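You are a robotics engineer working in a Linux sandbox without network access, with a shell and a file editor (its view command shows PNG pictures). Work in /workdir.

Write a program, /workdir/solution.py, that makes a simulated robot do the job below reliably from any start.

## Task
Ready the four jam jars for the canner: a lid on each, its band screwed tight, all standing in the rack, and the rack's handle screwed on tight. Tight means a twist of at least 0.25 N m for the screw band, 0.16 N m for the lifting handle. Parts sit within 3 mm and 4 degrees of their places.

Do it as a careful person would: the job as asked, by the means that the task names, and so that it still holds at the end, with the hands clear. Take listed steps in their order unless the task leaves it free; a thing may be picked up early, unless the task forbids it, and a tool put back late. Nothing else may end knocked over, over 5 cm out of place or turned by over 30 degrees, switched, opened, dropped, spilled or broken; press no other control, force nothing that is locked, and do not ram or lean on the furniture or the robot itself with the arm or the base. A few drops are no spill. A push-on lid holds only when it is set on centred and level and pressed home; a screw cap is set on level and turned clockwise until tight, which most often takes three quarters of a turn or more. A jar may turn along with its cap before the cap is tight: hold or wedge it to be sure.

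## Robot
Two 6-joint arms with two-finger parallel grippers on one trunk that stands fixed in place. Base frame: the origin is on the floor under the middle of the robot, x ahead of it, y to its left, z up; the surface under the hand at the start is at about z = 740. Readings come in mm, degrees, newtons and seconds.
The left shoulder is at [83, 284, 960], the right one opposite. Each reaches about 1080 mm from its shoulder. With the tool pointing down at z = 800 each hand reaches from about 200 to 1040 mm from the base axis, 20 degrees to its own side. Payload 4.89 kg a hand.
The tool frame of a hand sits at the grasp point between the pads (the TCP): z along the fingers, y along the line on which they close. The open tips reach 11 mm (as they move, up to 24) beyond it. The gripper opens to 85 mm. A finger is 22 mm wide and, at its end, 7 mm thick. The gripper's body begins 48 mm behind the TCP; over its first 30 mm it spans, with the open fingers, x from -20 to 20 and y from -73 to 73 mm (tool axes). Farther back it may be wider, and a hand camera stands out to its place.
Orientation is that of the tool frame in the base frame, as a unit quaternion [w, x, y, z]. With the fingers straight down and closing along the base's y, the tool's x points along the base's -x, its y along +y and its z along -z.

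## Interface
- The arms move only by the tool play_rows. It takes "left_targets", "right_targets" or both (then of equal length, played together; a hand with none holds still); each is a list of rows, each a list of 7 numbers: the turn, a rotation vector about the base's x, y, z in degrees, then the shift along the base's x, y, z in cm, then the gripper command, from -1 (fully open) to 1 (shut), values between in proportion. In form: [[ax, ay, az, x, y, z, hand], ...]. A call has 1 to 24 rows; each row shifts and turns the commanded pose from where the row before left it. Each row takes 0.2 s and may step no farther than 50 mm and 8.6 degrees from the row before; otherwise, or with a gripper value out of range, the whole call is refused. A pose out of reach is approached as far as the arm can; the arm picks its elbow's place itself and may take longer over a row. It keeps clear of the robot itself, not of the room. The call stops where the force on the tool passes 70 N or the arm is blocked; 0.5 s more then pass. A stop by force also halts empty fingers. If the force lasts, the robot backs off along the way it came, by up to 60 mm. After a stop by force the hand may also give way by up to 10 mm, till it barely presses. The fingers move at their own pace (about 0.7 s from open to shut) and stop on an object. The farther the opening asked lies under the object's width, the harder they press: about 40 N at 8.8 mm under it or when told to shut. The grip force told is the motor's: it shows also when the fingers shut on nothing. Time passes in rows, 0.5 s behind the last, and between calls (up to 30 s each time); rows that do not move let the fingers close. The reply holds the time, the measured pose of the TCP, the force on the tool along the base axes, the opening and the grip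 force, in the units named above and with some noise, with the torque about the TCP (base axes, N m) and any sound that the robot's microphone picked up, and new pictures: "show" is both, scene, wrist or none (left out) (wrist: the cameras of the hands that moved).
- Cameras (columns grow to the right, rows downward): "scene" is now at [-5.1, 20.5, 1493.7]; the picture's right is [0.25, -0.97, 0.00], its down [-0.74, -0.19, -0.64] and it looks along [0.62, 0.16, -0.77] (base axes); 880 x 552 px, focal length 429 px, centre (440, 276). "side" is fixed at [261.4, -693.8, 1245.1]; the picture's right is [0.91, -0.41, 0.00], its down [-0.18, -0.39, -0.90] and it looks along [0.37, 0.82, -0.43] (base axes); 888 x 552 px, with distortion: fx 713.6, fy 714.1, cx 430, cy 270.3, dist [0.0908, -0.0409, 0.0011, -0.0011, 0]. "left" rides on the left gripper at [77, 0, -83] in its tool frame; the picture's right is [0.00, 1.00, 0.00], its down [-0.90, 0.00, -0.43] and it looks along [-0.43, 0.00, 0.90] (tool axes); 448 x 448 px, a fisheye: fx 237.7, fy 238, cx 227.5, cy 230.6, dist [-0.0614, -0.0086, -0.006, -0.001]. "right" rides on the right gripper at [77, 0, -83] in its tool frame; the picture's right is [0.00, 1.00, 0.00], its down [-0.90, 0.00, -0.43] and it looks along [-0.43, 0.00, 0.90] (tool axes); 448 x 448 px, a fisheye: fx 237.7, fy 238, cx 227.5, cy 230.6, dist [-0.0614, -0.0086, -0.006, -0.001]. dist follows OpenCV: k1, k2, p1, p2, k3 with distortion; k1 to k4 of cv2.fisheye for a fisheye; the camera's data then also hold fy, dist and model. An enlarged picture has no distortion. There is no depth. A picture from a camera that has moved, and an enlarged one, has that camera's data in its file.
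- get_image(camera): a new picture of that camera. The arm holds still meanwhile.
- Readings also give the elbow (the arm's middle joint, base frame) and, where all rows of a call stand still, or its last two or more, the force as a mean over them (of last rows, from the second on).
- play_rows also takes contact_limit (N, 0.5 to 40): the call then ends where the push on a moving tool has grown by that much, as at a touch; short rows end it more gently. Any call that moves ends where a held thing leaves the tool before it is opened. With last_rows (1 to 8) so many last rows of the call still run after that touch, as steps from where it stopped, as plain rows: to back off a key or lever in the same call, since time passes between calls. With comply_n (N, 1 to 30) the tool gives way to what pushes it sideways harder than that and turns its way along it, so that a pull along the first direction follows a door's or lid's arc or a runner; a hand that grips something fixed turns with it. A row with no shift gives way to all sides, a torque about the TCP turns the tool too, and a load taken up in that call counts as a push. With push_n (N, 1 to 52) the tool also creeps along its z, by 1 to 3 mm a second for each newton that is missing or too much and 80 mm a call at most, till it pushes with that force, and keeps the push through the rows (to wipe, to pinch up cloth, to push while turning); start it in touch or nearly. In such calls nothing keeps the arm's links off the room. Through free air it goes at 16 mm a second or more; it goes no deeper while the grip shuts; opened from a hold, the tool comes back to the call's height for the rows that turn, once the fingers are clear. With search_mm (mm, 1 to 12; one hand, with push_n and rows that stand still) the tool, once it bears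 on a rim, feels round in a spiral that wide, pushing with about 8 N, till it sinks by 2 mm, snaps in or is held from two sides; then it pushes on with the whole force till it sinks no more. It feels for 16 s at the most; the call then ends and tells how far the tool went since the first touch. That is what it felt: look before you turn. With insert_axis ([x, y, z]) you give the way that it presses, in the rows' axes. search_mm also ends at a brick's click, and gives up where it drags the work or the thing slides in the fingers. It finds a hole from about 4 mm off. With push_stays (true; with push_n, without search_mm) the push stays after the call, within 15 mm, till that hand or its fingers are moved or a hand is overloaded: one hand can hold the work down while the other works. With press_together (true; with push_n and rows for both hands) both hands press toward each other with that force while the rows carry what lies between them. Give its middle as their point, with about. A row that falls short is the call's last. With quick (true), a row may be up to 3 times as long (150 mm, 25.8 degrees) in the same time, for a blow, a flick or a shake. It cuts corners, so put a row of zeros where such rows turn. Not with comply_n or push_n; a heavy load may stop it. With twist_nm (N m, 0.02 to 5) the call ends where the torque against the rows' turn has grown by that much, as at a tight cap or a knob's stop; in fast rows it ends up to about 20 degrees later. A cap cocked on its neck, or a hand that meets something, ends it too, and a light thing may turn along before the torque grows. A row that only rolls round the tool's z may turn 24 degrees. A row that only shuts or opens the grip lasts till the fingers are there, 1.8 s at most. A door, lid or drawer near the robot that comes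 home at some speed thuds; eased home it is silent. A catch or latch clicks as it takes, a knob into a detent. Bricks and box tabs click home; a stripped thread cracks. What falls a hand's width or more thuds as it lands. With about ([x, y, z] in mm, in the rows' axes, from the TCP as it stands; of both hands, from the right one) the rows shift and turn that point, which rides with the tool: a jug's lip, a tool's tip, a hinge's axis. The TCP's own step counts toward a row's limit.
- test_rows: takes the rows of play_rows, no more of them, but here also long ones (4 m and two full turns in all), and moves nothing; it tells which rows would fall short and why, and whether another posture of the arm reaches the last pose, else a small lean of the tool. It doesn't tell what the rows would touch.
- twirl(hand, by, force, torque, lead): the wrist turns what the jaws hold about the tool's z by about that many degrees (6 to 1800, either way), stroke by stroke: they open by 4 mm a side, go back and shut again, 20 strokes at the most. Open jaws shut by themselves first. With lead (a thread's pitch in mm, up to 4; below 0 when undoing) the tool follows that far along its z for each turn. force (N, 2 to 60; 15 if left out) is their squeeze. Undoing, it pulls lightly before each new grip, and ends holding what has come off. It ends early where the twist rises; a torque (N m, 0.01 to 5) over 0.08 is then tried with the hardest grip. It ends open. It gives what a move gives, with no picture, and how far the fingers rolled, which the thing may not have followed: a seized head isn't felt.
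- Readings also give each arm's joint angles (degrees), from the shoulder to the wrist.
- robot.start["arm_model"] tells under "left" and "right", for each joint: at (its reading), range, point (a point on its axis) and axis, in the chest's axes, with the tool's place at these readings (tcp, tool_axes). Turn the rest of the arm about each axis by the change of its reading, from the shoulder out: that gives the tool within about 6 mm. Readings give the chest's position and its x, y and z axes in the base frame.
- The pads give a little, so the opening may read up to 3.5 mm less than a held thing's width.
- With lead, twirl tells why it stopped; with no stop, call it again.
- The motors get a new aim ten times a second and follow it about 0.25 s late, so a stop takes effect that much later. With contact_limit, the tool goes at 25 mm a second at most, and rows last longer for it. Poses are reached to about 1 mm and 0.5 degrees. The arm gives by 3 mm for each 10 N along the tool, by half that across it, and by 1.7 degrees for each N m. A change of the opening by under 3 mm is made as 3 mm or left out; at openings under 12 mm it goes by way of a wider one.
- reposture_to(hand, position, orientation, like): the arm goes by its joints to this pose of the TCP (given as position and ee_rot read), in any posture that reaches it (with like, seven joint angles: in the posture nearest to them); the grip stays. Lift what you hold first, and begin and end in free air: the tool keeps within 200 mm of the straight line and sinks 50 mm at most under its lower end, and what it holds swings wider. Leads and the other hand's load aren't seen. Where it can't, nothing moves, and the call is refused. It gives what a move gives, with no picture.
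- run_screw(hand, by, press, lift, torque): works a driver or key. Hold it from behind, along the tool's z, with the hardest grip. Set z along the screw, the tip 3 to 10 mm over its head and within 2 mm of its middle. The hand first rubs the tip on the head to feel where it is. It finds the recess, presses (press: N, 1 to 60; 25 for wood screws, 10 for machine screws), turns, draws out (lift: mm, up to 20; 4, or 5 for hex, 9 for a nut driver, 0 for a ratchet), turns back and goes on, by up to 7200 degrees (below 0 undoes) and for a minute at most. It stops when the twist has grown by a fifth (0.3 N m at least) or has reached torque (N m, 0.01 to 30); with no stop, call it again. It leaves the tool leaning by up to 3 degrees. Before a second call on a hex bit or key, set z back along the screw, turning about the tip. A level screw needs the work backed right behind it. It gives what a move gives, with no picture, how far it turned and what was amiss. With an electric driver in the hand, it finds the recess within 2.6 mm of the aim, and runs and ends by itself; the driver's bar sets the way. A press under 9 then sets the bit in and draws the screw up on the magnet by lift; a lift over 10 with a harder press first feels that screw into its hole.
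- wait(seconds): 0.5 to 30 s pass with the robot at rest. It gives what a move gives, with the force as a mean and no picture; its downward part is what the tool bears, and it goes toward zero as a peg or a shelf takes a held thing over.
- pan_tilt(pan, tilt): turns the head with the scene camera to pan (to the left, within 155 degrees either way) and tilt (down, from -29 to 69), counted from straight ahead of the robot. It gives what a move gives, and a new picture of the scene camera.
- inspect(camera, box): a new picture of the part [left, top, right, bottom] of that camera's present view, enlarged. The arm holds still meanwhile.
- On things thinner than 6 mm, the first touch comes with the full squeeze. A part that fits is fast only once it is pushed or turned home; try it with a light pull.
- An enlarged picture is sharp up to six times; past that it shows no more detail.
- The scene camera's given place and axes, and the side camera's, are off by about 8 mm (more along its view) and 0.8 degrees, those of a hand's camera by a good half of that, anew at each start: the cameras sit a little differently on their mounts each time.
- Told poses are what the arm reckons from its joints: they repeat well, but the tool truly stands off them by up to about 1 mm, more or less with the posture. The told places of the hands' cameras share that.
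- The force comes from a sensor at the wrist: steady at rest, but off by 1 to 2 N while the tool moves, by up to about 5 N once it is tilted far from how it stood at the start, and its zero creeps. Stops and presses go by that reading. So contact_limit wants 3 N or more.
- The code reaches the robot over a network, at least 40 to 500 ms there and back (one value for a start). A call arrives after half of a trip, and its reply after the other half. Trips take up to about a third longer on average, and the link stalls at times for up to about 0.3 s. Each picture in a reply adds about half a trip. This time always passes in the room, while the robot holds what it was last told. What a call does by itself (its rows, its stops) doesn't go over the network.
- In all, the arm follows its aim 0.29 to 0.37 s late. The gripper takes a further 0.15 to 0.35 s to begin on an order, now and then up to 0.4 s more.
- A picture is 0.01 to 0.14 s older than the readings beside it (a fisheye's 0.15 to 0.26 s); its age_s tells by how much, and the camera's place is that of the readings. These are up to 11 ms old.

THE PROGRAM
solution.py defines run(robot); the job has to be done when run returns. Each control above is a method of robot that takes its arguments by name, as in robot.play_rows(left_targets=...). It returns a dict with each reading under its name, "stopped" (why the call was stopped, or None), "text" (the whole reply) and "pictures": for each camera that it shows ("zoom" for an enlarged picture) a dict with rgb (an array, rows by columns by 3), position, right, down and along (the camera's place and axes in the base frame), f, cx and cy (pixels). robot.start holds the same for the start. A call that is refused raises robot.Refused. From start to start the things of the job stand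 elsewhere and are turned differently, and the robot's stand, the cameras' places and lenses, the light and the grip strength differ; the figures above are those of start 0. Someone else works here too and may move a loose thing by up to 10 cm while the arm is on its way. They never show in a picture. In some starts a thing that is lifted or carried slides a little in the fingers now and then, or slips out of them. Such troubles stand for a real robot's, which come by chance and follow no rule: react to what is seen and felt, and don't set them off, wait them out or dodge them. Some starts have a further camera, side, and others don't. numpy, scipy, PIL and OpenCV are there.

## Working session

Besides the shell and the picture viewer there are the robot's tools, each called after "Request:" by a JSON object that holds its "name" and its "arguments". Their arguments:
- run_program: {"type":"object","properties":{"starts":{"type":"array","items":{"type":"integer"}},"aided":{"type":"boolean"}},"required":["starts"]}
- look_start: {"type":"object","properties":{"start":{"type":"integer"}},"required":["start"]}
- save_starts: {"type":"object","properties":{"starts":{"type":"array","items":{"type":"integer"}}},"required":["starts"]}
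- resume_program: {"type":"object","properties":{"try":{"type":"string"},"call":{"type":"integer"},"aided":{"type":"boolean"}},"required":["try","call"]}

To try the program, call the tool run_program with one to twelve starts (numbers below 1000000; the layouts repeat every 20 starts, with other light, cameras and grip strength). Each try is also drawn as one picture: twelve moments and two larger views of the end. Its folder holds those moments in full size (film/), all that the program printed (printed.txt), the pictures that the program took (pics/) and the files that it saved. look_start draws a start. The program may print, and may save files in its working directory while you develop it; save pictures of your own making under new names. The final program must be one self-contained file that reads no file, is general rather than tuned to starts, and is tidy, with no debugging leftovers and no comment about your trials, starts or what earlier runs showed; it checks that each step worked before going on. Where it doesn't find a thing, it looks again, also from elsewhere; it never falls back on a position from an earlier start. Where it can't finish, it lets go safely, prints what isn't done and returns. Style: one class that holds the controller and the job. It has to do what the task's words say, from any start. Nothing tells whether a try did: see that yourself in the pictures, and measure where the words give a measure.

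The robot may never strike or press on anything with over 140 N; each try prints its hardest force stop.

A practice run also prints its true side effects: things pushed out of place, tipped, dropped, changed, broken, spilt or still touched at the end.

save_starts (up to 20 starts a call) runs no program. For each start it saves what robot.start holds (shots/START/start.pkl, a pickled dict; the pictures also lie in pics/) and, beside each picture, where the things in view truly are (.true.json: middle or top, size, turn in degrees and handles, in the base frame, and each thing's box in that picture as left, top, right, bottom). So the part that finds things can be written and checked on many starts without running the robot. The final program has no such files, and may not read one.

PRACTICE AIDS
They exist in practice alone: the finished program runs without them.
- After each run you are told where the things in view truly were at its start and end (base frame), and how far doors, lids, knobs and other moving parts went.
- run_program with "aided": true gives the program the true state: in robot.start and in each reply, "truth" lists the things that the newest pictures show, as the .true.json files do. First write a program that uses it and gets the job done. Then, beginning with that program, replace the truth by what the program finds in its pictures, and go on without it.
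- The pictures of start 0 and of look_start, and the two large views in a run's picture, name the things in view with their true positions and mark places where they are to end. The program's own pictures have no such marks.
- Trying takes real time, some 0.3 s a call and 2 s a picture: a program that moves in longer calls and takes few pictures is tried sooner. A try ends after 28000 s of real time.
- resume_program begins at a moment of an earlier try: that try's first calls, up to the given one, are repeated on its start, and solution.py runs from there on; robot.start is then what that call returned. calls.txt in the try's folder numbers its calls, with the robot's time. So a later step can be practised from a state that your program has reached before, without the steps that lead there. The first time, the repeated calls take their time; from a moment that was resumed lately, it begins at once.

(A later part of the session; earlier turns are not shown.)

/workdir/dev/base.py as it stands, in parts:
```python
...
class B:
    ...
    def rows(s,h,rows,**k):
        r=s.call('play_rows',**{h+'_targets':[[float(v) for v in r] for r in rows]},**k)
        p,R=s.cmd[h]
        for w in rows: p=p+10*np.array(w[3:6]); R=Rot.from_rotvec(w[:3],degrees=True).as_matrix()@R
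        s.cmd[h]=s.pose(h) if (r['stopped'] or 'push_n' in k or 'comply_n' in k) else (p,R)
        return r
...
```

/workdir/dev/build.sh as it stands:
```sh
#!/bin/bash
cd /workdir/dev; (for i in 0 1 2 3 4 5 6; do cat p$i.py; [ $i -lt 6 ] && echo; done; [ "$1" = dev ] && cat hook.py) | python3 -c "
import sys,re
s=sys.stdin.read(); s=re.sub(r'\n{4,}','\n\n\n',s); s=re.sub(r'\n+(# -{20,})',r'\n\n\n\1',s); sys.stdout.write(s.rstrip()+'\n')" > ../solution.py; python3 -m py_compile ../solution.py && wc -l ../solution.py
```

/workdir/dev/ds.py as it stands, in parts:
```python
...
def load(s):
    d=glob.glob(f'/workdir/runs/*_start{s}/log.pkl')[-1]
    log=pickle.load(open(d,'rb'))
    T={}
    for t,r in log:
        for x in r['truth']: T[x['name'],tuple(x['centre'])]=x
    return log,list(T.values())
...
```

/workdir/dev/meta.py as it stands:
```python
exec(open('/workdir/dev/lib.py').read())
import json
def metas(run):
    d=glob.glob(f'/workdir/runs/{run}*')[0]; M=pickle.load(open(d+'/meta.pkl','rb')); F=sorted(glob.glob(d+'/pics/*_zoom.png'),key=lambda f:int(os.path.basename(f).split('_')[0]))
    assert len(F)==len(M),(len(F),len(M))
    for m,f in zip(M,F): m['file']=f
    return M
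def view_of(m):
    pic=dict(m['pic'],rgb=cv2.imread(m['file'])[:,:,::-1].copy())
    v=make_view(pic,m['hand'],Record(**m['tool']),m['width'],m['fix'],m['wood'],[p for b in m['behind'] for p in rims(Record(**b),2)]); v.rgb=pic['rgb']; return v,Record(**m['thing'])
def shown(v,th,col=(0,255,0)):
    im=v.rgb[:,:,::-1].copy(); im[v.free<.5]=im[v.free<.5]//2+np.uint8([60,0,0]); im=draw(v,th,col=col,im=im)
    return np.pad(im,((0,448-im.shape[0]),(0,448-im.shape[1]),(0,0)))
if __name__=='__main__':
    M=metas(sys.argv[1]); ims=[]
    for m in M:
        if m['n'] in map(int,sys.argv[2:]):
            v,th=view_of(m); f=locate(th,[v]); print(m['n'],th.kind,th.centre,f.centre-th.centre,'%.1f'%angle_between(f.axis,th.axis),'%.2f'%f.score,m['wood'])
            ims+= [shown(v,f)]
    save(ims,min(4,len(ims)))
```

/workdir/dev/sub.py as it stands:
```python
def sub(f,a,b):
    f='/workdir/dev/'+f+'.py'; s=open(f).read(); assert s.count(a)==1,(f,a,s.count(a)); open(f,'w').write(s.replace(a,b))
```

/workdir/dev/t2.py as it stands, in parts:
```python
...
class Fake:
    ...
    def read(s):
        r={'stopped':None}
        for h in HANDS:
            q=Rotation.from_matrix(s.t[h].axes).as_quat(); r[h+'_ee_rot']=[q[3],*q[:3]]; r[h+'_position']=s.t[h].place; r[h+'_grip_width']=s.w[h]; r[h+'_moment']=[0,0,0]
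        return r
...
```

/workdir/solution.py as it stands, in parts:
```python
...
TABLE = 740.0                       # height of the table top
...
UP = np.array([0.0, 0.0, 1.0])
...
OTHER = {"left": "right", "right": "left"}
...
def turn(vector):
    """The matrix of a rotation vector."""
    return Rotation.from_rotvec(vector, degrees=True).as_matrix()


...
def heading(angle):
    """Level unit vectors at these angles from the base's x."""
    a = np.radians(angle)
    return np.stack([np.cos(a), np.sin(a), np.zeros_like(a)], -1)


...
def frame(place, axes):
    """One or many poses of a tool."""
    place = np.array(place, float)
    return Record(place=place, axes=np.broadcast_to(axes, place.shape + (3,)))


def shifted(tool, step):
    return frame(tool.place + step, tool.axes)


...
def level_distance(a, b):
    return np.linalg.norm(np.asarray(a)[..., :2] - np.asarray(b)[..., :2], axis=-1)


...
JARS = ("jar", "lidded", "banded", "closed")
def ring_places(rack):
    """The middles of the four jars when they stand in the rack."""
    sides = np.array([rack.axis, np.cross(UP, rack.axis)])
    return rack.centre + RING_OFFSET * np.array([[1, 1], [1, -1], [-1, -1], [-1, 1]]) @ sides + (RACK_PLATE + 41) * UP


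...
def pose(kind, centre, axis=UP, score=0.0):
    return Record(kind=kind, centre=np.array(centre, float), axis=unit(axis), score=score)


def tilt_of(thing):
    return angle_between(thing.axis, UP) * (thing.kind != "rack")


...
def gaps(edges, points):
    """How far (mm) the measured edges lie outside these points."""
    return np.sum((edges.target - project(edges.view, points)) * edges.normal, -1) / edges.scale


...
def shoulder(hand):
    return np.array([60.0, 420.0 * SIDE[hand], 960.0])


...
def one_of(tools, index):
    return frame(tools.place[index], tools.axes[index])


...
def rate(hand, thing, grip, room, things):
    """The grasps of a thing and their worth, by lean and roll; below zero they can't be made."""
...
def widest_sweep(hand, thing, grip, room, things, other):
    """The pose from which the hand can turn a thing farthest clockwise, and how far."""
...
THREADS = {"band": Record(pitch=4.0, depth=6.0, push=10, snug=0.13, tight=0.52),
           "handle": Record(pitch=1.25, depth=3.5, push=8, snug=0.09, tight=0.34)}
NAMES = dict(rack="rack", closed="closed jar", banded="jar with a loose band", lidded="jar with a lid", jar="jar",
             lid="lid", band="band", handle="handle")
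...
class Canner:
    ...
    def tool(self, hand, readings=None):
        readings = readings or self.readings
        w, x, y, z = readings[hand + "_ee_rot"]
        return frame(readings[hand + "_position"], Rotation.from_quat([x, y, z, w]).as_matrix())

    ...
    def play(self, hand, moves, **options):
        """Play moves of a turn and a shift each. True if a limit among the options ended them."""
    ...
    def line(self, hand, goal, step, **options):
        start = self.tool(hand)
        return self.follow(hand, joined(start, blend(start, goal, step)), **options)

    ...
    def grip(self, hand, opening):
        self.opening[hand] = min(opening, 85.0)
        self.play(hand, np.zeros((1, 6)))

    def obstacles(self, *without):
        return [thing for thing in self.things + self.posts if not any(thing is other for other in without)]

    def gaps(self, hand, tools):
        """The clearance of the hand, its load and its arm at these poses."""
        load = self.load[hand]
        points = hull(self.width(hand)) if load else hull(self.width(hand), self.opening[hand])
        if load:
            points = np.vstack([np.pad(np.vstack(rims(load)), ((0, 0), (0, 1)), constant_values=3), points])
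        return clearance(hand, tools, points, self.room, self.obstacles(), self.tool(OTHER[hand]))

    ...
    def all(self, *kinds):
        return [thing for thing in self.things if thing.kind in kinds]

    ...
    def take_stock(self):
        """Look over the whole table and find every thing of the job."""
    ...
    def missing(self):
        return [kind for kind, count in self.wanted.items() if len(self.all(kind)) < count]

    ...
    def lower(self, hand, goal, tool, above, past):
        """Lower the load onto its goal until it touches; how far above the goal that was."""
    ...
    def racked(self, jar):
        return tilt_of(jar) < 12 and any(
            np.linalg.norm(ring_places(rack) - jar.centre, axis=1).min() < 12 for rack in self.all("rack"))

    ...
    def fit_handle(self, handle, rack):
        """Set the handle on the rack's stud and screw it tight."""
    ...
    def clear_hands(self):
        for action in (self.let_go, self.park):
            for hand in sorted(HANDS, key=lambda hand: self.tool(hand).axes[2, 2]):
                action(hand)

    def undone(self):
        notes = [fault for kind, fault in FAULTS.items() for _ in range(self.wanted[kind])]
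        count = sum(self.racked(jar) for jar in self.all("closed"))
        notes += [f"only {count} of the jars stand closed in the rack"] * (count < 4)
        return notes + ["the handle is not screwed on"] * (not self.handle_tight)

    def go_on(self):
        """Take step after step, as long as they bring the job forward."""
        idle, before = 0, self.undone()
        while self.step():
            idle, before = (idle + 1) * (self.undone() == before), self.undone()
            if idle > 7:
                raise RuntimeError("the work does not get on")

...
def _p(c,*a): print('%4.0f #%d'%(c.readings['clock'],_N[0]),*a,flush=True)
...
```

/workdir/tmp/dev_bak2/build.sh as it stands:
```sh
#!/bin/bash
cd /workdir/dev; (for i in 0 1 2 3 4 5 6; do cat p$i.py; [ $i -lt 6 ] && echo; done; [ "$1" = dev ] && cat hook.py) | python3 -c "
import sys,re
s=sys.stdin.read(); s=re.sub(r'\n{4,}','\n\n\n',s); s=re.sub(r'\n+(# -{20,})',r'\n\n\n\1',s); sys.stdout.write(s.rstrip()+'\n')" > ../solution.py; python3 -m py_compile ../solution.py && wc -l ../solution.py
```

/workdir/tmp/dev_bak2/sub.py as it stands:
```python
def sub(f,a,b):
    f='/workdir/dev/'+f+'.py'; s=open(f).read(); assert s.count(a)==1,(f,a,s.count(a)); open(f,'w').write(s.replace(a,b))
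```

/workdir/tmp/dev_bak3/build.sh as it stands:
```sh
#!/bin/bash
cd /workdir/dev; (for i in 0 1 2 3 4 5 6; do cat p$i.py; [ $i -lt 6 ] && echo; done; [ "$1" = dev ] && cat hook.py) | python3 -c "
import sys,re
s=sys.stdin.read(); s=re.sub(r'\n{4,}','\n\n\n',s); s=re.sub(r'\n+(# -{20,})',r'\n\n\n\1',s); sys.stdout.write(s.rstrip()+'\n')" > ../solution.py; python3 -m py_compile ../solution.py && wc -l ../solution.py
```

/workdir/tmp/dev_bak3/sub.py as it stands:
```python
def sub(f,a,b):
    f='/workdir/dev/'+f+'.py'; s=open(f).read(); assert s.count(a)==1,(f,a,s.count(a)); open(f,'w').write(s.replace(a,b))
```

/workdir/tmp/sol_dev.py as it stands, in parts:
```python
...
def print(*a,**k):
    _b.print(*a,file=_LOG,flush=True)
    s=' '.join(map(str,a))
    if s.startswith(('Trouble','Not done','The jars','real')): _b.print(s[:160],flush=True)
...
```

```bash
cd /workdir && cat > dev/calls.py <<'EOF'
import pickle,sys,numpy as np
np.set_printoptions(precision=1,suppress=True,linewidth=200)
C=pickle.load(open(f'/workdir/runs/{sys.argv[1]}/calls.pkl','rb'))['calls']
for i in range(int(sys.argv[2])-1,int(sys.argv[3])):
    c,a,r=C[i]; h='left' if 'left_targets' in a else 'right'
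    if c!='play_rows': print(i+1,c); continue
    print(i+1,h[0],len(a[h+'_targets']),a[h+'_targets'][:,:6].sum(0)*[1,1,1,10,10,10],{k:v for k,v in a.items() if 'targ' not in k and k!='about'},r['clock'],r[h+'_position'],'F',r[h+'_wrist_force'],'w',r[h+'_grip_width'],r[h+'_grasp_force'],(r['stopped'] or '')[:150])
EOF
python3 dev/calls.py 025_start213 191 200; python3 dev/calls.py 020_start228 492 500; python3 - <<'EOF'
import re,glob
B=[];H=[]
for f in sorted(glob.glob('/workdir/runs/02[05]_*/log.txt')):
    L=open(f).read().split('\n'); tot=0; kind=None
    import pickle
    C=pickle.load(open(f.replace('log.txt','calls.pkl'),'rb'))['calls']; prev=None; acc=0; last=-99
    for i,(c,a,r) in enumerate(C):
        if c!='play_rows': continue
        h='left' if 'left_targets' in a else 'right'
        if 'twist_nm' in a:
            if i-last>12: acc=0
            last=i; acc+=abs(r[h+'_joint angles'][-1]-prev[h+'_joint angles'][-1])
            if r['stopped']: (B if a['twist_nm']>.1 else H).append(round(acc))
        prev=r
print(sorted(B)); print(sorted(H))
EOF
```

```text
191 l 1 [-0.4  0.2 -0.  -0.1  0.2  0.2] {} 350.7 [648.9, 422.1, 806.1] F [0.2, -0.4, -0.4] w 69.9 0.0 
192 l 1 [0. 0. 0. 0. 0. 0.] {} 352.9 [648.8, 422.3, 806.2] F [-0.1, -0.7, -0.2] w 55.1 30.3 
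193 inspect
194 l 4 [ 0.  0.  0.  0.  0. 35.] {} 355.2 [648.6, 422.2, 841.8] F [-0.1, -0.8, -3.4] w 52.8 29.0 
195 l 21 [   0.2    0.1  -60.  -292.6 -424.2  -19.6] {} 360.2 [355.8, -1.2, 823.9] F [-1.1, -0.4, 2.3] w 52.8 29.6 
196 l 1 [ 0.1 -0.5 -0.2  0.2 -0.8 -1.7] {} 361.2 [355.9, -1.6, 824.0] F [-3.1, 2.3, 8.5] w 52.8 29.5 
197 l 1 [-0.  -0.1  0.3  0.1 -0.4 -1.8] {} 362.1 [356.0, -2.1, 824.0] F [-3.6, 4.6, 14.2] w 52.8 29.5 
198 l 16 [  0.    0.2   0.    0.    0.1 -38.8] {'contact_limit': 7} 363.5 [356.0, -2.3, 824.0] F [-0.1, -0.8, -2.9] w 52.8 29.5 stopped in row 3 (left hand): the force on the tool changed by as much as was asked; the commanded pose now lies on the row's line, as far along as th
199 l 1 [0. 0. 0. 0. 0. 0.] {} 364.8 [356.6, -2.9, 824.1] F [0.1, -0.6, -0.2] w 68.4 0.1 
200 l 5 [ 0.   0.   0.  -0.2  0.1 62. ] {} 366.6 [356.3, -2.7, 886.1] F [0.2, -0.9, -1.4] w 68.4 0.0 
492 l 1 [0. 0. 0. 0. 0. 0.] {} 909.1 [665.2, 615.4, 805.6] F [0.9, 0.4, 1.5] w 55.5 25.5 
493 inspect
494 l 4 [ 0.  0.  0.  0.  0. 35.] {} 911.0 [665.1, 615.4, 840.2] F [0.9, 0.3, -1.3] w 55.2 25.6 
495 l 24 [  -0.3    0.1 -105.2 -308.7 -597.9    1. ] {} 917.0 [356.3, 17.5, 841.6] F [-0.1, -0.3, -0.4] w 55.2 25.7 
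496 l 4 [  0.    0.    0.   -4.4 -16.9 -19.6] {} 918.6 [351.6, 0.4, 822.3] F [-0.8, -0.6, -1.0] w 55.2 25.6 
497 l 1 [ 0.4 -0.1  0.2  0.4  0.2 -0.7] {} 919.5 [352.6, 0.5, 821.8] F [-0.3, -1.1, -0.8] w 55.2 25.1 
498 l 1 [-0.1  0.3  0.2 -0.6  0.1 -0.2] {} 920.5 [351.6, 1.2, 820.8] F [-0.8, -1.2, -0.7] w 55.2 25.7 
499 l 15 [ -0.1  -0.3  -0.4   0.4  -0.6 -36.2] {'contact_limit': 7} 922.1 [351.3, 1.1, 817.5] F [-0.8, -0.9, -1.4] w 55.2 25.5 stopped in row 4 (left hand): the force on the tool changed by as much as was asked; the commanded pose now lies on the row's line, as far along as th
500 l 1 [0. 0. 0. 0. 0. 0.] {} 923.7 [351.3, 1.1, 817.5] F [-0.7, -0.7, 1.3] w 68.0 0.0 
[543, 544, 544, 544, 544, 545, 545, 545, 545, 545, 545, 545, 545, 546, 546, 546, 546, 546, 546, 546, 546, 546, 546, 546, 546, 546, 546, 546, 546, 546, 546, 546, 546, 546, 546, 546, 546, 546, 546, 547, 547, 547, 547, 547, 547, 547, 548, 548, 548, 548, 548, 548, 548, 548, 549, 549, 549, 550, 550, 550, 550, 551, 551, 553, 553]
[1056, 1059, 1060, 1060, 1060, 1060, 1061, 1061, 1061, 1062, 1062, 1062, 1062, 1063, 1063, 1064]
```

```bash
cd /workdir && cp -r dev tmp/dev_bak4 && python3 - <<'EOF'
import sys; sys.path.insert(0,'dev')
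from sub import sub
sub('p6','''        thread, turned, snug = THREADS[part.kind], 0.0, False
        while turned < 360 * thread.depth / thread.pitch + 900:
''','''        thread, turned, snug = THREADS[part.kind], 0.0, False
        length = 360 * thread.depth / thread.pitch
        while turned < length + 900:
''')
sub('p6','''                if snug:
                    self.play(hand, [[0, 0, -1, 0, 0, 0]] * (4 if twist < 0.5 * thread.tight else 2),
                              push_n=thread.push, about=about)
                else:
                    count = int(1 + left / 8)
                    snug = self.play(hand, [[0, 0, -left / count, 0, 0, 0]] * count, push_n=thread.push,
                                     twist_nm=thread.snug, about=about)
''','''                if snug:
                    self.play(hand, [[0, 0, -1, 0, 0, 0]] * (2 if twist < 0.3 * thread.tight else 1),
                              push_n=thread.push, about=about)
                else:
                    # The last part of the thread is taken slowly, so as not to run into its end.
                    easy = length - 40 - (turned + sweep - left)
                    stretch, pace = (min(left, easy), 8) if easy > 8 else (left, 3)
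                    count = int(1 + stretch / pace)
                    snug = self.play(hand, [[0, 0, -stretch / count, 0, 0, 0]] * count, push_n=thread.push,
                                     twist_nm=thread.snug, about=about)
''')
sub('p6','''        self.line(hand, shifted(self.tool(hand), 35 * UP), 9)
        return hand
''','''        self.line(hand, shifted(self.tool(hand), LIFT * UP), 9)
        return hand
''')
sub('p6','''        self.lower(hand, goal, tool, 25, 12)
''','''        self.lower(hand, goal, tool, 36 if goal.kind in JARS else 25, 12)
''')
sub('p5','for step in (0, -grip.back * z, 35 * UP)]','for step in (0, -grip.back * z, LIFT * UP)]')
sub('p5','''ROLLS = np.arange(0, 360, 15)
''','''ROLLS = np.arange(0, 360, 15)
LIFT = 40.0                         # how far a thing is raised straight up once it is held
''')
sub('p6','''        elif handles and rack and not self.handle_tight:
            self.fit_handle(handles[0], rack)
''','''        elif handles and self.wanted["closed"] == 4 and not (self.missing() or self.handle_tight):
            self.fit_handle(handles[0], rack)
''')
sub('p6','''        for attempt in range(12):
            try:
                if attempt:
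                    self.clear_hands()
                self.take_stock()
                self.go_on()
                if not self.undone() or self.missing():
                    break
            except (RuntimeError, self.robot.Refused) as trouble:
                print("Trouble:", trouble)
                self.room.failed += self.aims
        try:
            self.clear_hands()
        except (RuntimeError, self.robot.Refused) as trouble:
            print("Trouble:", trouble)
''','''        searches = 0
        for attempt in range(14):
            try:
                if attempt:
                    self.clear_hands()
                self.take_stock()
                self.go_on()
            except Exception as trouble:
                print("Trouble:", trouble)
                self.room.failed += self.aims
                continue
            searches += 1
            if not self.undone() or searches == 3:
                break
            print("Not found:", ", ".join(NAMES[kind] for kind in self.missing()))
        for _ in range(3):
            try:
                self.clear_hands()
                break
            except Exception as trouble:
                print("Trouble:", trouble)
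''')
sub('hook',"raise TimeoutError('dev limit')","raise _Limit()")
sub('hook',"    except TimeoutError: print","    except _Limit: print")
sub('hook',"_META=[];","class _Limit(BaseException): pass\n_META=[];")
sub('hook',"    except RuntimeError as e:\n        _p(c,'RAISED',","    except Exception as e:\n        _p(c,'RAISED',type(e).__name__,")
sub('hook',"('Trouble','Not done','The jars','real')","('Trouble','Not ','The jars','real')")
sub('hook',"_LIMIT=2100","_LIMIT=2400")
EOF
dev/build.sh; awk 'length>120' solution.py | wc -l; awk 'length>120 {print FNR": "length}' solution.py | tr '\n' ' '; python3 -m pyflakes solution.py 2>&1 | head; python3 - <<'EOF'
import re
s=open('/workdir/solution.py').read()
for n in re.findall(r'def (\w+)',s)+re.findall(r'^([A-Z_]+)\b',s,re.M):
    if len(re.findall(r'\b'+n+r'\b',s))<2: print('unused',n)
EOF
```

```text
1720 ../solution.py
13
212: 121 326: 125 469: 121 628: 124 848: 127 933: 121 1109: 125 1196: 123 1285: 127 1291: 133 1499: 126 1582: 122 1592: 121 
python3.13: No module named pyflakes
unused __init__
```

```bash
cd /workdir && python3 - <<'EOF'
import sys; sys.path.insert(0,'dev')
from sub import sub
sub('p6','''        elif handles and self.wanted["closed"] == 4 and not (self.missing() or self.handle_tight):
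''','''        elif handles and rack and self.wanted["closed"] == 4 and not self.handle_tight:
''')
EOF
awk 'length>120 {print FILENAME":"FNR": "$0}' dev/p[0-6].py
```

```text
dev/p2.py:88:     return Record(place=view.place, axes=view.axes, focal=view.focal, centre=view.centre - low, dist=view.dist, edges={},
dev/p3.py:100:                 rows.append([*(middle + radius * heading(angle) + height * UP), *heading(angle + 90), *heading(angle), 6, 0])
dev/p3.py:243:         table = np.hstack([gaps(e, thing.centre + e.arms + steps[..., :3] + np.cross(np.radians(steps[..., 3:]), e.arms))
dev/p4.py:89:     tilts = {"jar": (0, 17, 35, 60, 90, 180), "closed": (0, 17, 35, 60, 90, 180), "band": (0, 15, 90, 180), "lid": (0, 180),
dev/p5.py:106:     return frame(start.place + shares * (goal.place - start.place), turn(shares * yaw * UP) @ turn(shares * tilt) @ start.axes)
dev/p5.py:191:         alike = (level_distance(tools.place, failed.place) < 25) & (np.abs(tools.axes[..., 1] @ failed.axes[:, 1]) > 0.8)
dev/p6.py:129:         steps = np.array([pull * inward + lift * UP for pull in (0, 25, 50, 90, 140, -30, -70) for lift in (0, 30, 70, 130)])
dev/p6.py:216:         ways = np.array([[*x, 0, 0, 0], [*y * 0.3, 0, 0, 0], [*z, 0, 0, 0], [*np.cross(pivot, np.radians(swing)), *swing]])
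dev/p6.py:305:                 puts = np.max([rate(hand, goal, grip, self.room, self.obstacles(thing, support))[1] for goal in goals], (0, 2))
dev/p6.py:311:                                         worth=total.max() - 9 * min(rank, 1) - 0.004 * level_distance(thing.centre, shoulder(hand))))
dev/p6.py:519:             start, sweep = widest_sweep(hand, upright, grip, self.room, self.obstacles(part, support), self.tool(OTHER[hand]))
dev/p6.py:602:                     if not any(self.racked(jar) and level_distance(jar.centre, place) < 30 for jar in self.all("closed"))]
dev/p6.py:612:         return tilt_of(handle) < 12 and any(level_distance(handle.centre, rack.centre) < 15 for rack in self.all("rack"))
```

```bash
cd /workdir && python3 - <<'EOF'
import sys; sys.path.insert(0,'dev')
from sub import sub
sub('p2','''    return Record(place=view.place, axes=view.axes, focal=view.focal, centre=view.centre - low, dist=view.dist, edges={},
                  free=view.free[part], tones=view.tones[part],
''','''    return Record(place=view.place, axes=view.axes, focal=view.focal, centre=view.centre - low, dist=view.dist,
                  edges={}, free=view.free[part], tones=view.tones[part],
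''')
sub('p3','''                rows.append([*(middle + radius * heading(angle) + height * UP), *heading(angle + 90), *heading(angle), 6, 0])
''','''                point = middle + radius * heading(angle) + height * UP
                rows.append([*point, *heading(angle + 90), *heading(angle), 6, 0])
''')
sub('p3','''    steps = 0.1 * np.vstack([np.zeros(6), ways])[:, None]
''','''    shifts, turns = np.split(0.1 * np.vstack([np.zeros(6), ways])[:, None], 2, -1)
''')
sub('p3','''        table = np.hstack([gaps(e, thing.centre + e.arms + steps[..., :3] + np.cross(np.radians(steps[..., 3:]), e.arms))
                           for e in found])
''','''        table = np.hstack([gaps(e, thing.centre + e.arms + shifts + np.cross(np.radians(turns), e.arms))
                           for e in found])
''')
sub('p4','''    tilts = {"jar": (0, 17, 35, 60, 90, 180), "closed": (0, 17, 35, 60, 90, 180), "band": (0, 15, 90, 180), "lid": (0, 180),
             "handle": (0,) if hint.centre[2] > TABLE + 60 else (75, 88, 100, 112)}.get(kind, (0,))
''','''    tilts = dict(jar=(0, 17, 35, 60, 90, 180), closed=(0, 17, 35, 60, 90, 180), band=(0, 15, 90, 180), lid=(0, 180),
                 handle=(0,) if hint.centre[2] > TABLE + 60 else (75, 88, 100, 112)).get(kind, (0,))
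''')
sub('p5','''    return frame(start.place + shares * (goal.place - start.place), turn(shares * yaw * UP) @ turn(shares * tilt) @ start.axes)
''','''    return frame(start.place + shares * (goal.place - start.place),
                 turn(shares * yaw * UP) @ turn(shares * tilt) @ start.axes)
''')
sub('p5','''        alike = (level_distance(tools.place, failed.place) < 25) & (np.abs(tools.axes[..., 1] @ failed.axes[:, 1]) > 0.8)
        worth = np.where(alike, 0.7 * worth, worth)
''','''        alike = np.abs(tools.axes[..., 1] @ failed.axes[:, 1]) > 0.8
        worth = np.where(alike & (level_distance(tools.place, failed.place) < 25), 0.7 * worth, worth)
''')
sub('p6','''        steps = np.array([pull * inward + lift * UP for pull in (0, 25, 50, 90, 140, -30, -70) for lift in (0, 30, 70, 130)])
''','''        steps = np.array([pull * inward + lift * UP
                          for pull in (0, 25, 50, 90, 140, -30, -70) for lift in (0, 30, 70, 130)])
''')
sub('p6','''        ways = np.array([[*x, 0, 0, 0], [*y * 0.3, 0, 0, 0], [*z, 0, 0, 0], [*np.cross(pivot, np.radians(swing)), *swing]])
''','''        ways = np.array([[*x, 0, 0, 0], [*y * 0.3, 0, 0, 0], [*z, 0, 0, 0],
                         [*np.cross(pivot, np.radians(swing)), *swing]])
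''')
sub('p6','''        plans = []
        for hand in hands:
            now = self.tool(hand)
''','''        plans, others = [], self.obstacles(thing, support)
        for hand in hands:
            now, far = self.tool(hand), level_distance(thing.centre, shoulder(hand))
''')
sub('p6','''rate(hand, thing, grip, self.room, self.obstacles(thing, support))
''','''rate(hand, thing, grip, self.room, others)
''')
sub('p6','''rate(hand, goal, grip, self.room, self.obstacles(thing, support))[1] for goal in goals], (0, 2))
''','''rate(hand, goal, grip, self.room, others)[1] for goal in goals], (0, 2))
''')
sub('p6','''                                        tool=one_of(tools, index),
                                        worth=total.max() - 9 * min(rank, 1) - 0.004 * level_distance(thing.centre, shoulder(hand))))
''','''                                        tool=one_of(tools, index), worth=total.max() - 9 * min(rank, 1) - 0.004 * far))
''')
sub('p6','''            upright = pose(part.kind, part.centre)
            start, sweep = widest_sweep(hand, upright, grip, self.room, self.obstacles(part, support), self.tool(OTHER[hand]))
''','''            start, sweep = widest_sweep(hand, pose(part.kind, part.centre), grip, self.room,
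                                        self.obstacles(part, support), self.tool(OTHER[hand]))
''')
sub('p6','''            return [pose("closed", place) for place in ring_places(rack)
                    if not any(self.racked(jar) and level_distance(jar.centre, place) < 30 for jar in self.all("closed"))]
''','''            racked = [jar for jar in self.all("closed") if self.racked(jar)]
            return [pose("closed", place) for place in ring_places(rack)
                    if all(level_distance(jar.centre, place) > 30 for jar in racked)]
''')
sub('p6','''        return tilt_of(handle) < 12 and any(level_distance(handle.centre, rack.centre) < 15 for rack in self.all("rack"))
''','''        return tilt_of(handle) < 12 and any(
            level_distance(handle.centre, rack.centre) < 15 for rack in self.all("rack"))
''')
EOF
awk 'length>120 {print FILENAME":"FNR": "$0}' dev/p[0-6].py; python3 dev/t2.py 105 2>&1 | tail -1; python3 dev/meta.py 020_start231 240; dev/build.sh dev; cp solution.py tmp/solution_026.py
```

```text
   [] station [400. -38. 740.] sim 558 cpu 52
240 lidded [302.83  -2.35 781.  ] [ 0.6  -0.25  0.  ] 0.0 1.04 [5.18 0.35 0.01]
1807 ../solution.py
```

Request:
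{"name": "run_program", "arguments": {"starts": [240,241,243,245,246,250,252,258], "aided": true}}

```text
start 240: the program ran to its end; ended at 1433 s after 859 calls; force stops 0; side effects: none; picture: runs/026_start240/film.png
truly, at the start (base frame, mm): canning rack middle [683.0, 73.0, 756.0], turned 179.0 degrees; jam jar middle [479.0, 579.0, 790.0], turned -28.0 degrees; jar lid middle [532.0, -135.0, 766.0], turned -90.0 degrees; jam jar middle [749.0, 424.0, 790.0], turned 97.0 degrees; jar lid middle [532.0, -225.0, 766.0], turned -90.0 degrees; jam jar middle [491.0, 266.0, 790.0], turned -162.0 degrees; jar lid middle [622.0, -135.0, 766.0], turned -90.0 degrees; jam jar middle [724.0, 549.0, 790.0], turned 29.0 degrees; jar lid middle [622.0, -225.0, 766.0], turned -90.0 degrees; screw band middle [554.0, 418.0, 758.0], turned 82.0 degrees; screw band middle [684.0, 221.0, 756.0], turned 45.0 degrees; screw band middle [455.0, -173.0, 757.0], turned -5.0 degrees; screw band middle [706.0, -185.0, 758.0], turned 53.0 degrees; lifting handle middle [686.0, -305.0, 810.0], turned -122.0 degrees; lid board middle [622.0, -225.0, 750.0], turned -90.0 degrees; jar board middle [617.0, 407.0, 744.0], turned -91.0 degrees
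truly, at the end (base frame, mm): canning rack middle [683.0, 74.0, 756.0], turned 179.0 degrees; jam jar middle [639.0, 120.0, 789.0], turned -28.0 degrees; jar lid middle [729.0, 28.0, 830.0], turned -61.0 degrees; jam jar middle [729.0, 119.0, 789.0], turned 66.0 degrees; jar lid middle [729.0, 119.0, 830.0], turned -32.0 degrees; jam jar middle [637.0, 30.0, 789.0], turned 138.0 degrees; jar lid middle [637.0, 30.0, 830.0], turned -77.0 degrees; jam jar middle [728.0, 28.0, 789.0], turned -2.0 degrees; jar lid middle [639.0, 121.0, 830.0], turned -2.0 degrees; screw band middle [637.0, 30.0, 828.0], turned 174.0 degrees; screw band middle [728.0, 28.0, 828.0], turned -170.0 degrees; screw band middle [639.0, 120.0, 828.0], turned -103.0 degrees; screw band middle [729.0, 119.0, 828.0], turned -78.0 degrees; lifting handle middle [683.0, 74.0, 822.0], turned 58.0 degrees; jar board middle [617.0, 407.0, 744.0], turned -91.0 degrees; yellow napkin middle [425.0, -686.0, 757.0], its own corners [[358.0, -604.0, 741.0], [319.0, -721.0, 741.0], [437.0, -771.0, 741.0], [548.0, -657.0, 744.0]], 36% lying open
Trouble: the left hand met something on its way in
The jars are ready for the canner.
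real 2036 s, cpu 136, clock 1433, MB 434

start 241: the program ran to its end; ended at 1402 s after 683 calls; force stops 0; side effects: none; picture: runs/026_start241/film.png
truly, at the start (base frame, mm): canning rack middle [550.0, 107.0, 756.0], turned 87.0 degrees; jam jar middle [622.0, 441.0, 790.0], turned -130.0 degrees; jar lid middle [444.0, -165.0, 766.0], turned -83.0 degrees; jam jar middle [439.0, 435.0, 786.0], turned 131.0 degrees; jar lid middle [455.0, -254.0, 766.0], turned -83.0 degrees; jam jar middle [630.0, 542.0, 790.0], turned 174.0 degrees; jar lid middle [533.0, -154.0, 766.0], turned -83.0 degrees; jam jar middle [718.0, 292.0, 790.0], turned 95.0 degrees; jar lid middle [544.0, -243.0, 766.0], turned -83.0 degrees; screw band middle [619.0, 253.0, 758.0], turned -145.0 degrees; screw band middle [707.0, 530.0, 758.0], turned -81.0 degrees; screw band middle [656.0, -170.0, 758.0], turned -36.0 degrees; screw band middle [593.0, -376.0, 758.0], turned 132.0 degrees; lifting handle middle [493.0, -40.0, 801.0], turned -179.0 degrees; jar board middle [622.0, 405.0, 744.0], turned -90.0 degrees; lid board middle [544.0, -243.0, 750.0], turned -83.0 degrees
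truly, at the end (base frame, mm): canning rack middle [550.0, 107.0, 756.0], turned 87.0 degrees; jam jar middle [507.0, 155.0, 789.0], turned 170.0 degrees; jar lid middle [597.0, 150.0, 830.0], turned -25.0 degrees; jam jar middle [593.0, 60.0, 789.0], turned 40.0 degrees; jar lid middle [506.0, 155.0, 830.0], turned -39.0 degrees; jam jar middle [597.0, 150.0, 789.0], turned 129.0 degrees; jar lid middle [593.0, 60.0, 830.0], turned -70.0 degrees; jam jar middle [502.0, 64.0, 789.0], turned 35.0 degrees; jar lid middle [502.0, 64.0, 830.0], turned -53.0 degrees; screw band middle [507.0, 155.0, 828.0], turned -19.0 degrees; screw band middle [597.0, 150.0, 828.0], turned 60.0 degrees; screw band middle [593.0, 60.0, 828.0], turned 149.0 degrees; screw band middle [502.0, 64.0, 828.0], turned -11.0 degrees; lifting handle middle [550.0, 107.0, 822.0], turned -20.0 degrees; lid board middle [544.0, -243.0, 750.0], turned -83.0 degrees; jar board middle [622.0, 405.0, 744.0], turned -90.0 degrees
The jars are ready for the canner.
real 1909 s, cpu 119, clock 1402, MB 436

start 243: the program ran to its end; ended at 1351 s after 785 calls; force stops 0; side effects: none; picture: runs/026_start243/film.png
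truly, at the start (base frame, mm): canning rack middle [569.0, 178.0, 756.0], turned 90.0 degrees; jam jar middle [570.0, 326.0, 790.0], turned -100.0 degrees; jar lid middle [616.0, -41.0, 766.0], turned -87.0 degrees; jam jar middle [825.0, 411.0, 790.0], turned 163.0 degrees; jar lid middle [621.0, -131.0, 766.0], turned -87.0 degrees; jam jar middle [655.0, 335.0, 790.0], turned 124.0 degrees; jar lid middle [706.0, -35.0, 766.0], turned -87.0 degrees; jam jar middle [788.0, 577.0, 790.0], turned 74.0 degrees; jar lid middle [711.0, -125.0, 766.0], turned -87.0 degrees; screw band middle [686.0, 678.0, 756.0], turned 162.0 degrees; screw band middle [572.0, 482.0, 758.0], turned -8.0 degrees; screw band middle [584.0, -234.0, 758.0], turned -171.0 degrees; screw band middle [799.0, -26.0, 758.0], turned 122.0 degrees; lifting handle middle [819.0, -138.0, 810.0], turned 63.0 degrees; lid board middle [711.0, -125.0, 750.0], turned -87.0 degrees; jar board middle [693.0, 497.0, 744.0], turned -86.0 degrees
truly, at the end (base frame, mm): canning rack middle [569.0, 178.0, 756.0], turned 90.0 degrees; jam jar middle [615.0, 223.0, 789.0], turned -115.0 degrees; jar lid middle [524.0, 223.0, 830.0], turned -74.0 degrees; jam jar middle [523.0, 132.0, 789.0], turned 147.0 degrees; jar lid middle [616.0, 223.0, 830.0], turned -43.0 degrees; jam jar middle [524.0, 223.0, 789.0], turned 108.0 degrees; jar lid middle [615.0, 133.0, 830.0], turned -58.0 degrees; jam jar middle [615.0, 133.0, 789.0], turned 29.0 degrees; jar lid middle [524.0, 132.0, 830.0], turned -44.0 degrees; screw band middle [524.0, 223.0, 828.0], turned -80.0 degrees; screw band middle [615.0, 223.0, 828.0], turned 132.0 degrees; screw band middle [615.0, 133.0, 828.0], turned 44.0 degrees; screw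 band middle [523.0, 132.0, 828.0], turned -53.0 degrees; lifting handle middle [569.0, 178.0, 822.0], turned -107.0 degrees; yellow napkin middle [525.0, -586.0, 757.0], its own corners [[458.0, -504.0, 741.0], [419.0, -621.0, 741.0], [537.0, -671.0, 741.0], [648.0, -557.0, 744.0]], 36% lying open; jar board middle [693.0, 497.0, 744.0], turned -86.0 degrees
The jars are ready for the canner.
real 1866 s, cpu 122, clock 1350, MB 434

start 245: the program ran to its end; ended at 1500 s after 766 calls; force stops 0; side effects: none; picture: runs/026_start245/film.png
truly, at the start (base frame, mm): canning rack middle [561.0, 129.0, 756.0], turned 85.0 degrees; jam jar middle [491.0, 552.0, 768.0], turned 88.0 degrees; jar lid middle [632.0, -85.0, 766.0], turned -90.0 degrees; jam jar middle [838.0, 454.0, 790.0], turned -23.0 degrees; jar lid middle [632.0, -175.0, 766.0], turned -90.0 degrees; jam jar middle [838.0, 556.0, 790.0], turned -114.0 degrees; jar lid middle [722.0, -85.0, 766.0], turned -90.0 degrees; jam jar middle [787.0, 215.0, 768.0], turned -178.0 degrees; jar lid middle [722.0, -175.0, 766.0], turned -90.0 degrees; screw band middle [704.0, 528.0, 758.0], turned 0.0 degrees; screw band middle [633.0, 399.0, 758.0], turned 151.0 degrees; screw band middle [574.0, -254.0, 758.0], turned -101.0 degrees; screw band middle [842.0, -130.0, 758.0], turned -97.0 degrees; lifting handle middle [668.0, -419.0, 754.0], turned 176.0 degrees; lid board middle [722.0, -175.0, 750.0], turned -90.0 degrees; jar board middle [722.0, 455.0, 744.0], turned -90.0 degrees
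truly, at the end (base frame, mm): canning rack middle [561.0, 129.0, 756.0], turned 85.0 degrees; jam jar middle [610.0, 169.0, 789.0], turned 8.0 degrees; jar lid middle [510.0, 88.0, 830.0], turned -76.0 degrees; jam jar middle [511.0, 88.0, 789.0], turned -73.0 degrees; jar lid middle [609.0, 169.0, 830.0], turned -61.0 degrees; jam jar middle [601.0, 79.0, 789.0], turned -174.0 degrees; jar lid middle [520.0, 178.0, 830.0], turned -61.0 degrees; jam jar middle [520.0, 178.0, 789.0], turned 172.0 degrees; jar lid middle [601.0, 80.0, 830.0], turned -61.0 degrees; screw band middle [610.0, 169.0, 828.0], turned 111.0 degrees; screw band middle [511.0, 88.0, 828.0], turned -82.0 degrees; screw band middle [601.0, 79.0, 828.0], turned 100.0 degrees; screw band middle [520.0, 178.0, 828.0], turned 118.0 degrees; lifting handle middle [561.0, 129.0, 822.0], turned -18.0 degrees; yellow napkin middle [525.0, -636.0, 757.0], its own corners [[458.0, -554.0, 741.0], [419.0, -671.0, 741.0], [537.0, -721.0, 741.0], [648.0, -607.0, 744.0]], 36% lying open; jar board middle [722.0, 455.0, 744.0], turned -90.0 degrees
Trouble: the left hand met something on its way in
The jars are ready for the canner.
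real 1937 s, cpu 138, clock 1500, MB 436

start 246: the program ran to its end; ended at 1181 s after 684 calls; force stops 0; side effects: none; picture: runs/026_start246/film.png
truly, at the start (base frame, mm): canning rack middle [812.0, 249.0, 756.0], turned 17.0 degrees; jam jar middle [761.0, 410.0, 790.0], turned -170.0 degrees; jar lid middle [782.0, 15.0, 766.0], turned -90.0 degrees; jam jar middle [826.0, 613.0, 790.0], turned 63.0 degrees; jar lid middle [782.0, -75.0, 766.0], turned -90.0 degrees; jam jar middle [796.0, 501.0, 790.0], turned -107.0 degrees; jar lid middle [872.0, 15.0, 766.0], turned -90.0 degrees; jam jar middle [909.0, 571.0, 790.0], turned -107.0 degrees; jar lid middle [872.0, -75.0, 766.0], turned -90.0 degrees; screw band middle [743.0, 716.0, 758.0], turned 86.0 degrees; screw band middle [990.0, 639.0, 758.0], turned -90.0 degrees; screw band middle [982.0, -120.0, 758.0], turned -16.0 degrees; screw band middle [703.0, -7.0, 756.0], turned 62.0 degrees; lifting handle middle [925.0, -221.0, 810.0], turned 56.0 degrees; lid board middle [872.0, -75.0, 750.0], turned -90.0 degrees
truly, at the end (base frame, mm): canning rack middle [812.0, 249.0, 756.0], turned 17.0 degrees; jam jar middle [755.0, 279.0, 789.0], turned 176.0 degrees; jar lid middle [755.0, 279.0, 830.0], turned -74.0 degrees; jam jar middle [782.0, 192.0, 789.0], turned 17.0 degrees; jar lid middle [782.0, 192.0, 830.0], turned -61.0 degrees; jam jar middle [868.0, 220.0, 789.0], turned -121.0 degrees; jar lid middle [841.0, 305.0, 830.0], turned -61.0 degrees; jam jar middle [841.0, 306.0, 789.0], turned -136.0 degrees; jar lid middle [868.0, 220.0, 830.0], turned -44.0 degrees; screw band middle [755.0, 279.0, 828.0], turned -132.0 degrees; screw band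 middle [782.0, 192.0, 828.0], turned 51.0 degrees; screw band middle [841.0, 306.0, 828.0], turned -175.0 degrees; screw band middle [868.0, 220.0, 828.0], turned -101.0 degrees; lifting handle middle [812.0, 249.0, 822.0], turned -79.0 degrees; yellow napkin middle [675.0, -536.0, 757.0], its own corners [[608.0, -454.0, 741.0], [569.0, -571.0, 741.0], [687.0, -621.0, 741.0], [798.0, -507.0, 744.0]], 36% lying open
The jars are ready for the canner.
real 1635 s, cpu 122, clock 1181, MB 435

start 250: the program ran to its end; ended at 1670 s after 880 calls; force stops 0; side effects: none; picture: runs/026_start250/film.png
truly, at the start (base frame, mm): canning rack middle [441.0, 125.0, 756.0], turned -43.0 degrees; jam jar middle [572.0, 316.0, 790.0], turned -70.0 degrees; jar lid middle [532.0, -135.0, 766.0], turned -90.0 degrees; jam jar middle [726.0, 559.0, 790.0], turned 94.0 degrees; jar lid middle [532.0, -225.0, 766.0], turned -90.0 degrees; jam jar middle [675.0, 387.0, 790.0], turned 52.0 degrees; jar lid middle [622.0, -135.0, 766.0], turned -90.0 degrees; jam jar middle [730.0, 204.0, 768.0], turned 177.0 degrees; jar lid middle [622.0, -225.0, 766.0], turned -90.0 degrees; screw band middle [647.0, 569.0, 758.0], turned -107.0 degrees; screw band middle [452.0, 554.0, 757.0], turned -1.0 degrees; screw band middle [514.0, -396.0, 758.0], turned -175.0 degrees; screw band middle [450.0, -241.0, 756.0], turned -145.0 degrees; lifting handle middle [593.0, -60.0, 810.0], turned 144.0 degrees; jar board middle [619.0, 442.0, 744.0], turned -90.0 degrees; lid board middle [622.0, -225.0, 750.0], turned -90.0 degrees
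truly, at the end (base frame, mm): canning rack middle [441.0, 125.0, 756.0], turned -43.0 degrees; jam jar middle [505.0, 127.0, 789.0], turned -85.0 degrees; jar lid middle [540.0, -118.0, 763.0], turned -78.0 degrees; jam jar middle [439.0, 189.0, 789.0], turned 94.0 degrees; jar lid middle [505.0, 127.0, 830.0], turned -31.0 degrees; jam jar middle [443.0, 61.0, 789.0], turned 0.0 degrees; jar lid middle [439.0, 189.0, 830.0], turned -47.0 degrees; jam jar middle [308.0, -67.0, 781.0], turned 124.0 degrees; jar lid middle [443.0, 61.0, 830.0], turned -46.0 degrees; screw band middle [439.0, 189.0, 828.0], turned 18.0 degrees; screw band middle [443.0, 61.0, 828.0], turned 94.0 degrees; screw band middle [505.0, 127.0, 828.0], turned 70.0 degrees; screw band middle [450.0, -241.0, 756.0], turned -145.0 degrees; lifting handle middle [593.0, -60.0, 810.0], turned 144.0 degrees; jar board middle [619.0, 442.0, 744.0], turned -90.0 degrees; yellow napkin middle [425.0, -686.0, 757.0], its own corners [[358.0, -604.0, 741.0], [319.0, -720.0, 741.0], [438.0, -771.0, 741.0], [548.0, -657.0, 744.0]], 36% lying open
Trouble: the lid slipped out of the right hand
Trouble: the lid slipped out of the right hand
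Trouble: the lid cannot be reached
Trouble: the lid is not where it was
Trouble: the lid is not where it was
Trouble: the lid is not where it was
Trouble: the lid is not where it was
Trouble: the lid is not where it was
Trouble: the lid is not where it was
Trouble: the lid cannot be reached
Trouble: the lid cannot be reached
Trouble: the lid cannot be reached
Trouble: the lid is not where it was
Trouble: the lid cannot be reached
Not done: a jar has no lid; only 3 of the jars stand closed in the rack; the handle is not screwed on
real 2024 s, cpu 216, clock 1670, MB 435

start 252: the program ran to its end; ended at 1367 s after 743 calls; force stops 0; side effects: none; picture: runs/026_start252/film.png
truly, at the start (base frame, mm): canning rack middle [624.0, 82.0, 756.0], turned -88.0 degrees; jam jar middle [587.0, 639.0, 768.0], turned 177.0 degrees; jar lid middle [504.0, -182.0, 766.0], turned -85.0 degrees; jam jar middle [555.0, 426.0, 790.0], turned -143.0 degrees; jar lid middle [511.0, -272.0, 766.0], turned -85.0 degrees; jam jar middle [548.0, 239.0, 790.0], turned -145.0 degrees; jar lid middle [593.0, -175.0, 766.0], turned -85.0 degrees; jam jar middle [440.0, 547.0, 786.0], turned -27.0 degrees; jar lid middle [601.0, -264.0, 766.0], turned -85.0 degrees; screw band middle [728.0, 368.0, 758.0], turned -125.0 degrees; screw band middle [698.0, 564.0, 758.0], turned -139.0 degrees; screw band middle [559.0, -91.0, 758.0], turned -152.0 degrees; screw band middle [753.0, -309.0, 758.0], turned 68.0 degrees; lifting handle middle [515.0, -366.0, 810.0], turned -131.0 degrees; jar board middle [622.0, 405.0, 744.0], turned -90.0 degrees; lid board middle [601.0, -264.0, 750.0], turned -85.0 degrees
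truly, at the end (base frame, mm): canning rack middle [624.0, 82.0, 756.0], turned -89.0 degrees; jam jar middle [577.0, 126.0, 789.0], turned 108.0 degrees; jar lid middle [579.0, 36.0, 830.0], turned -71.0 degrees; jam jar middle [667.0, 129.0, 789.0], turned 143.0 degrees; jar lid middle [668.0, 130.0, 830.0], turned -55.0 degrees; jam jar middle [579.0, 36.0, 789.0], turned 154.0 degrees; jar lid middle [576.0, 126.0, 830.0], turned -27.0 degrees; jam jar middle [670.0, 38.0, 789.0], turned -117.0 degrees; jar lid middle [671.0, 39.0, 830.0], turned -41.0 degrees; screw band middle [670.0, 38.0, 828.0], turned 2.0 degrees; screw band middle [577.0, 126.0, 828.0], turned -14.0 degrees; screw band middle [667.0, 129.0, 828.0], turned 17.0 degrees; screw band middle [579.0, 36.0, 828.0], turned -93.0 degrees; lifting handle middle [624.0, 82.0, 822.0], turned 99.0 degrees; jar board middle [622.0, 405.0, 744.0], turned -90.0 degrees; lid board middle [601.0, -264.0, 750.0], turned -85.0 degrees
Trouble: stopped in row 4 (right hand): the arm was blocked (forearm on something outside); the commanded pose is now the measured one
The jars are ready for the canner.
real 1881 s, cpu 131, clock 1367, MB 439

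start 258: the program ran to its end; ended at 1215 s after 634 calls; force stops 0; side effects: none; picture: runs/026_start258/film.png
truly, at the start (base frame, mm): canning rack middle [693.0, 152.0, 756.0], turned -92.0 degrees; jam jar middle [835.0, 301.0, 786.0], turned 177.0 degrees; jar lid middle [541.0, -126.0, 766.0], turned -85.0 degrees; jam jar middle [674.0, 519.0, 790.0], turned 81.0 degrees; jar lid middle [548.0, -216.0, 766.0], turned -85.0 degrees; jam jar middle [674.0, 375.0, 790.0], turned -169.0 degrees; jar lid middle [631.0, -119.0, 766.0], turned -85.0 degrees; jam jar middle [842.0, 572.0, 790.0], turned -164.0 degrees; jar lid middle [638.0, -209.0, 766.0], turned -85.0 degrees; screw band middle [559.0, 451.0, 758.0], turned -167.0 degrees; screw band middle [813.0, 450.0, 758.0], turned 173.0 degrees; screw band middle [704.0, -46.0, 758.0], turned 32.0 degrees; screw band middle [626.0, -334.0, 758.0], turned 11.0 degrees; lifting handle middle [550.0, 6.0, 801.0], turned 10.0 degrees; lid board middle [638.0, -209.0, 750.0], turned -85.0 degrees; jar board middle [717.0, 493.0, 744.0], turned -89.0 degrees
truly, at the end (base frame, mm): canning rack middle [693.0, 152.0, 756.0], turned -92.0 degrees; jam jar middle [647.0, 109.0, 789.0], turned -170.0 degrees; jar lid middle [740.0, 196.0, 830.0], turned -56.0 degrees; jam jar middle [650.0, 200.0, 789.0], turned 20.0 degrees; jar lid middle [650.0, 200.0, 830.0], turned -57.0 degrees; jam jar middle [740.0, 196.0, 789.0], turned 175.0 degrees; jar lid middle [737.0, 106.0, 830.0], turned -28.0 degrees; jam jar middle [737.0, 105.0, 789.0], turned -179.0 degrees; jar lid middle [646.0, 108.0, 830.0], turned -11.0 degrees; screw band middle [737.0, 105.0, 828.0], turned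 -12.0 degrees; screw band middle [647.0, 109.0, 828.0], turned -16.0 degrees; screw band middle [740.0, 196.0, 828.0], turned -112.0 degrees; screw band middle [650.0, 200.0, 828.0], turned -135.0 degrees; lifting handle middle [693.0, 152.0, 822.0], turned 150.0 degrees; yellow napkin middle [525.0, -636.0, 757.0], its own corners [[458.0, -554.0, 741.0], [419.0, -671.0, 741.0], [537.0, -721.0, 741.0], [648.0, -607.0, 744.0]], 36% lying open; lid board middle [638.0, -209.0, 750.0], turned -85.0 degrees
The jars are ready for the canner.
real 1702 s, cpu 114, clock 1214, MB 435
```

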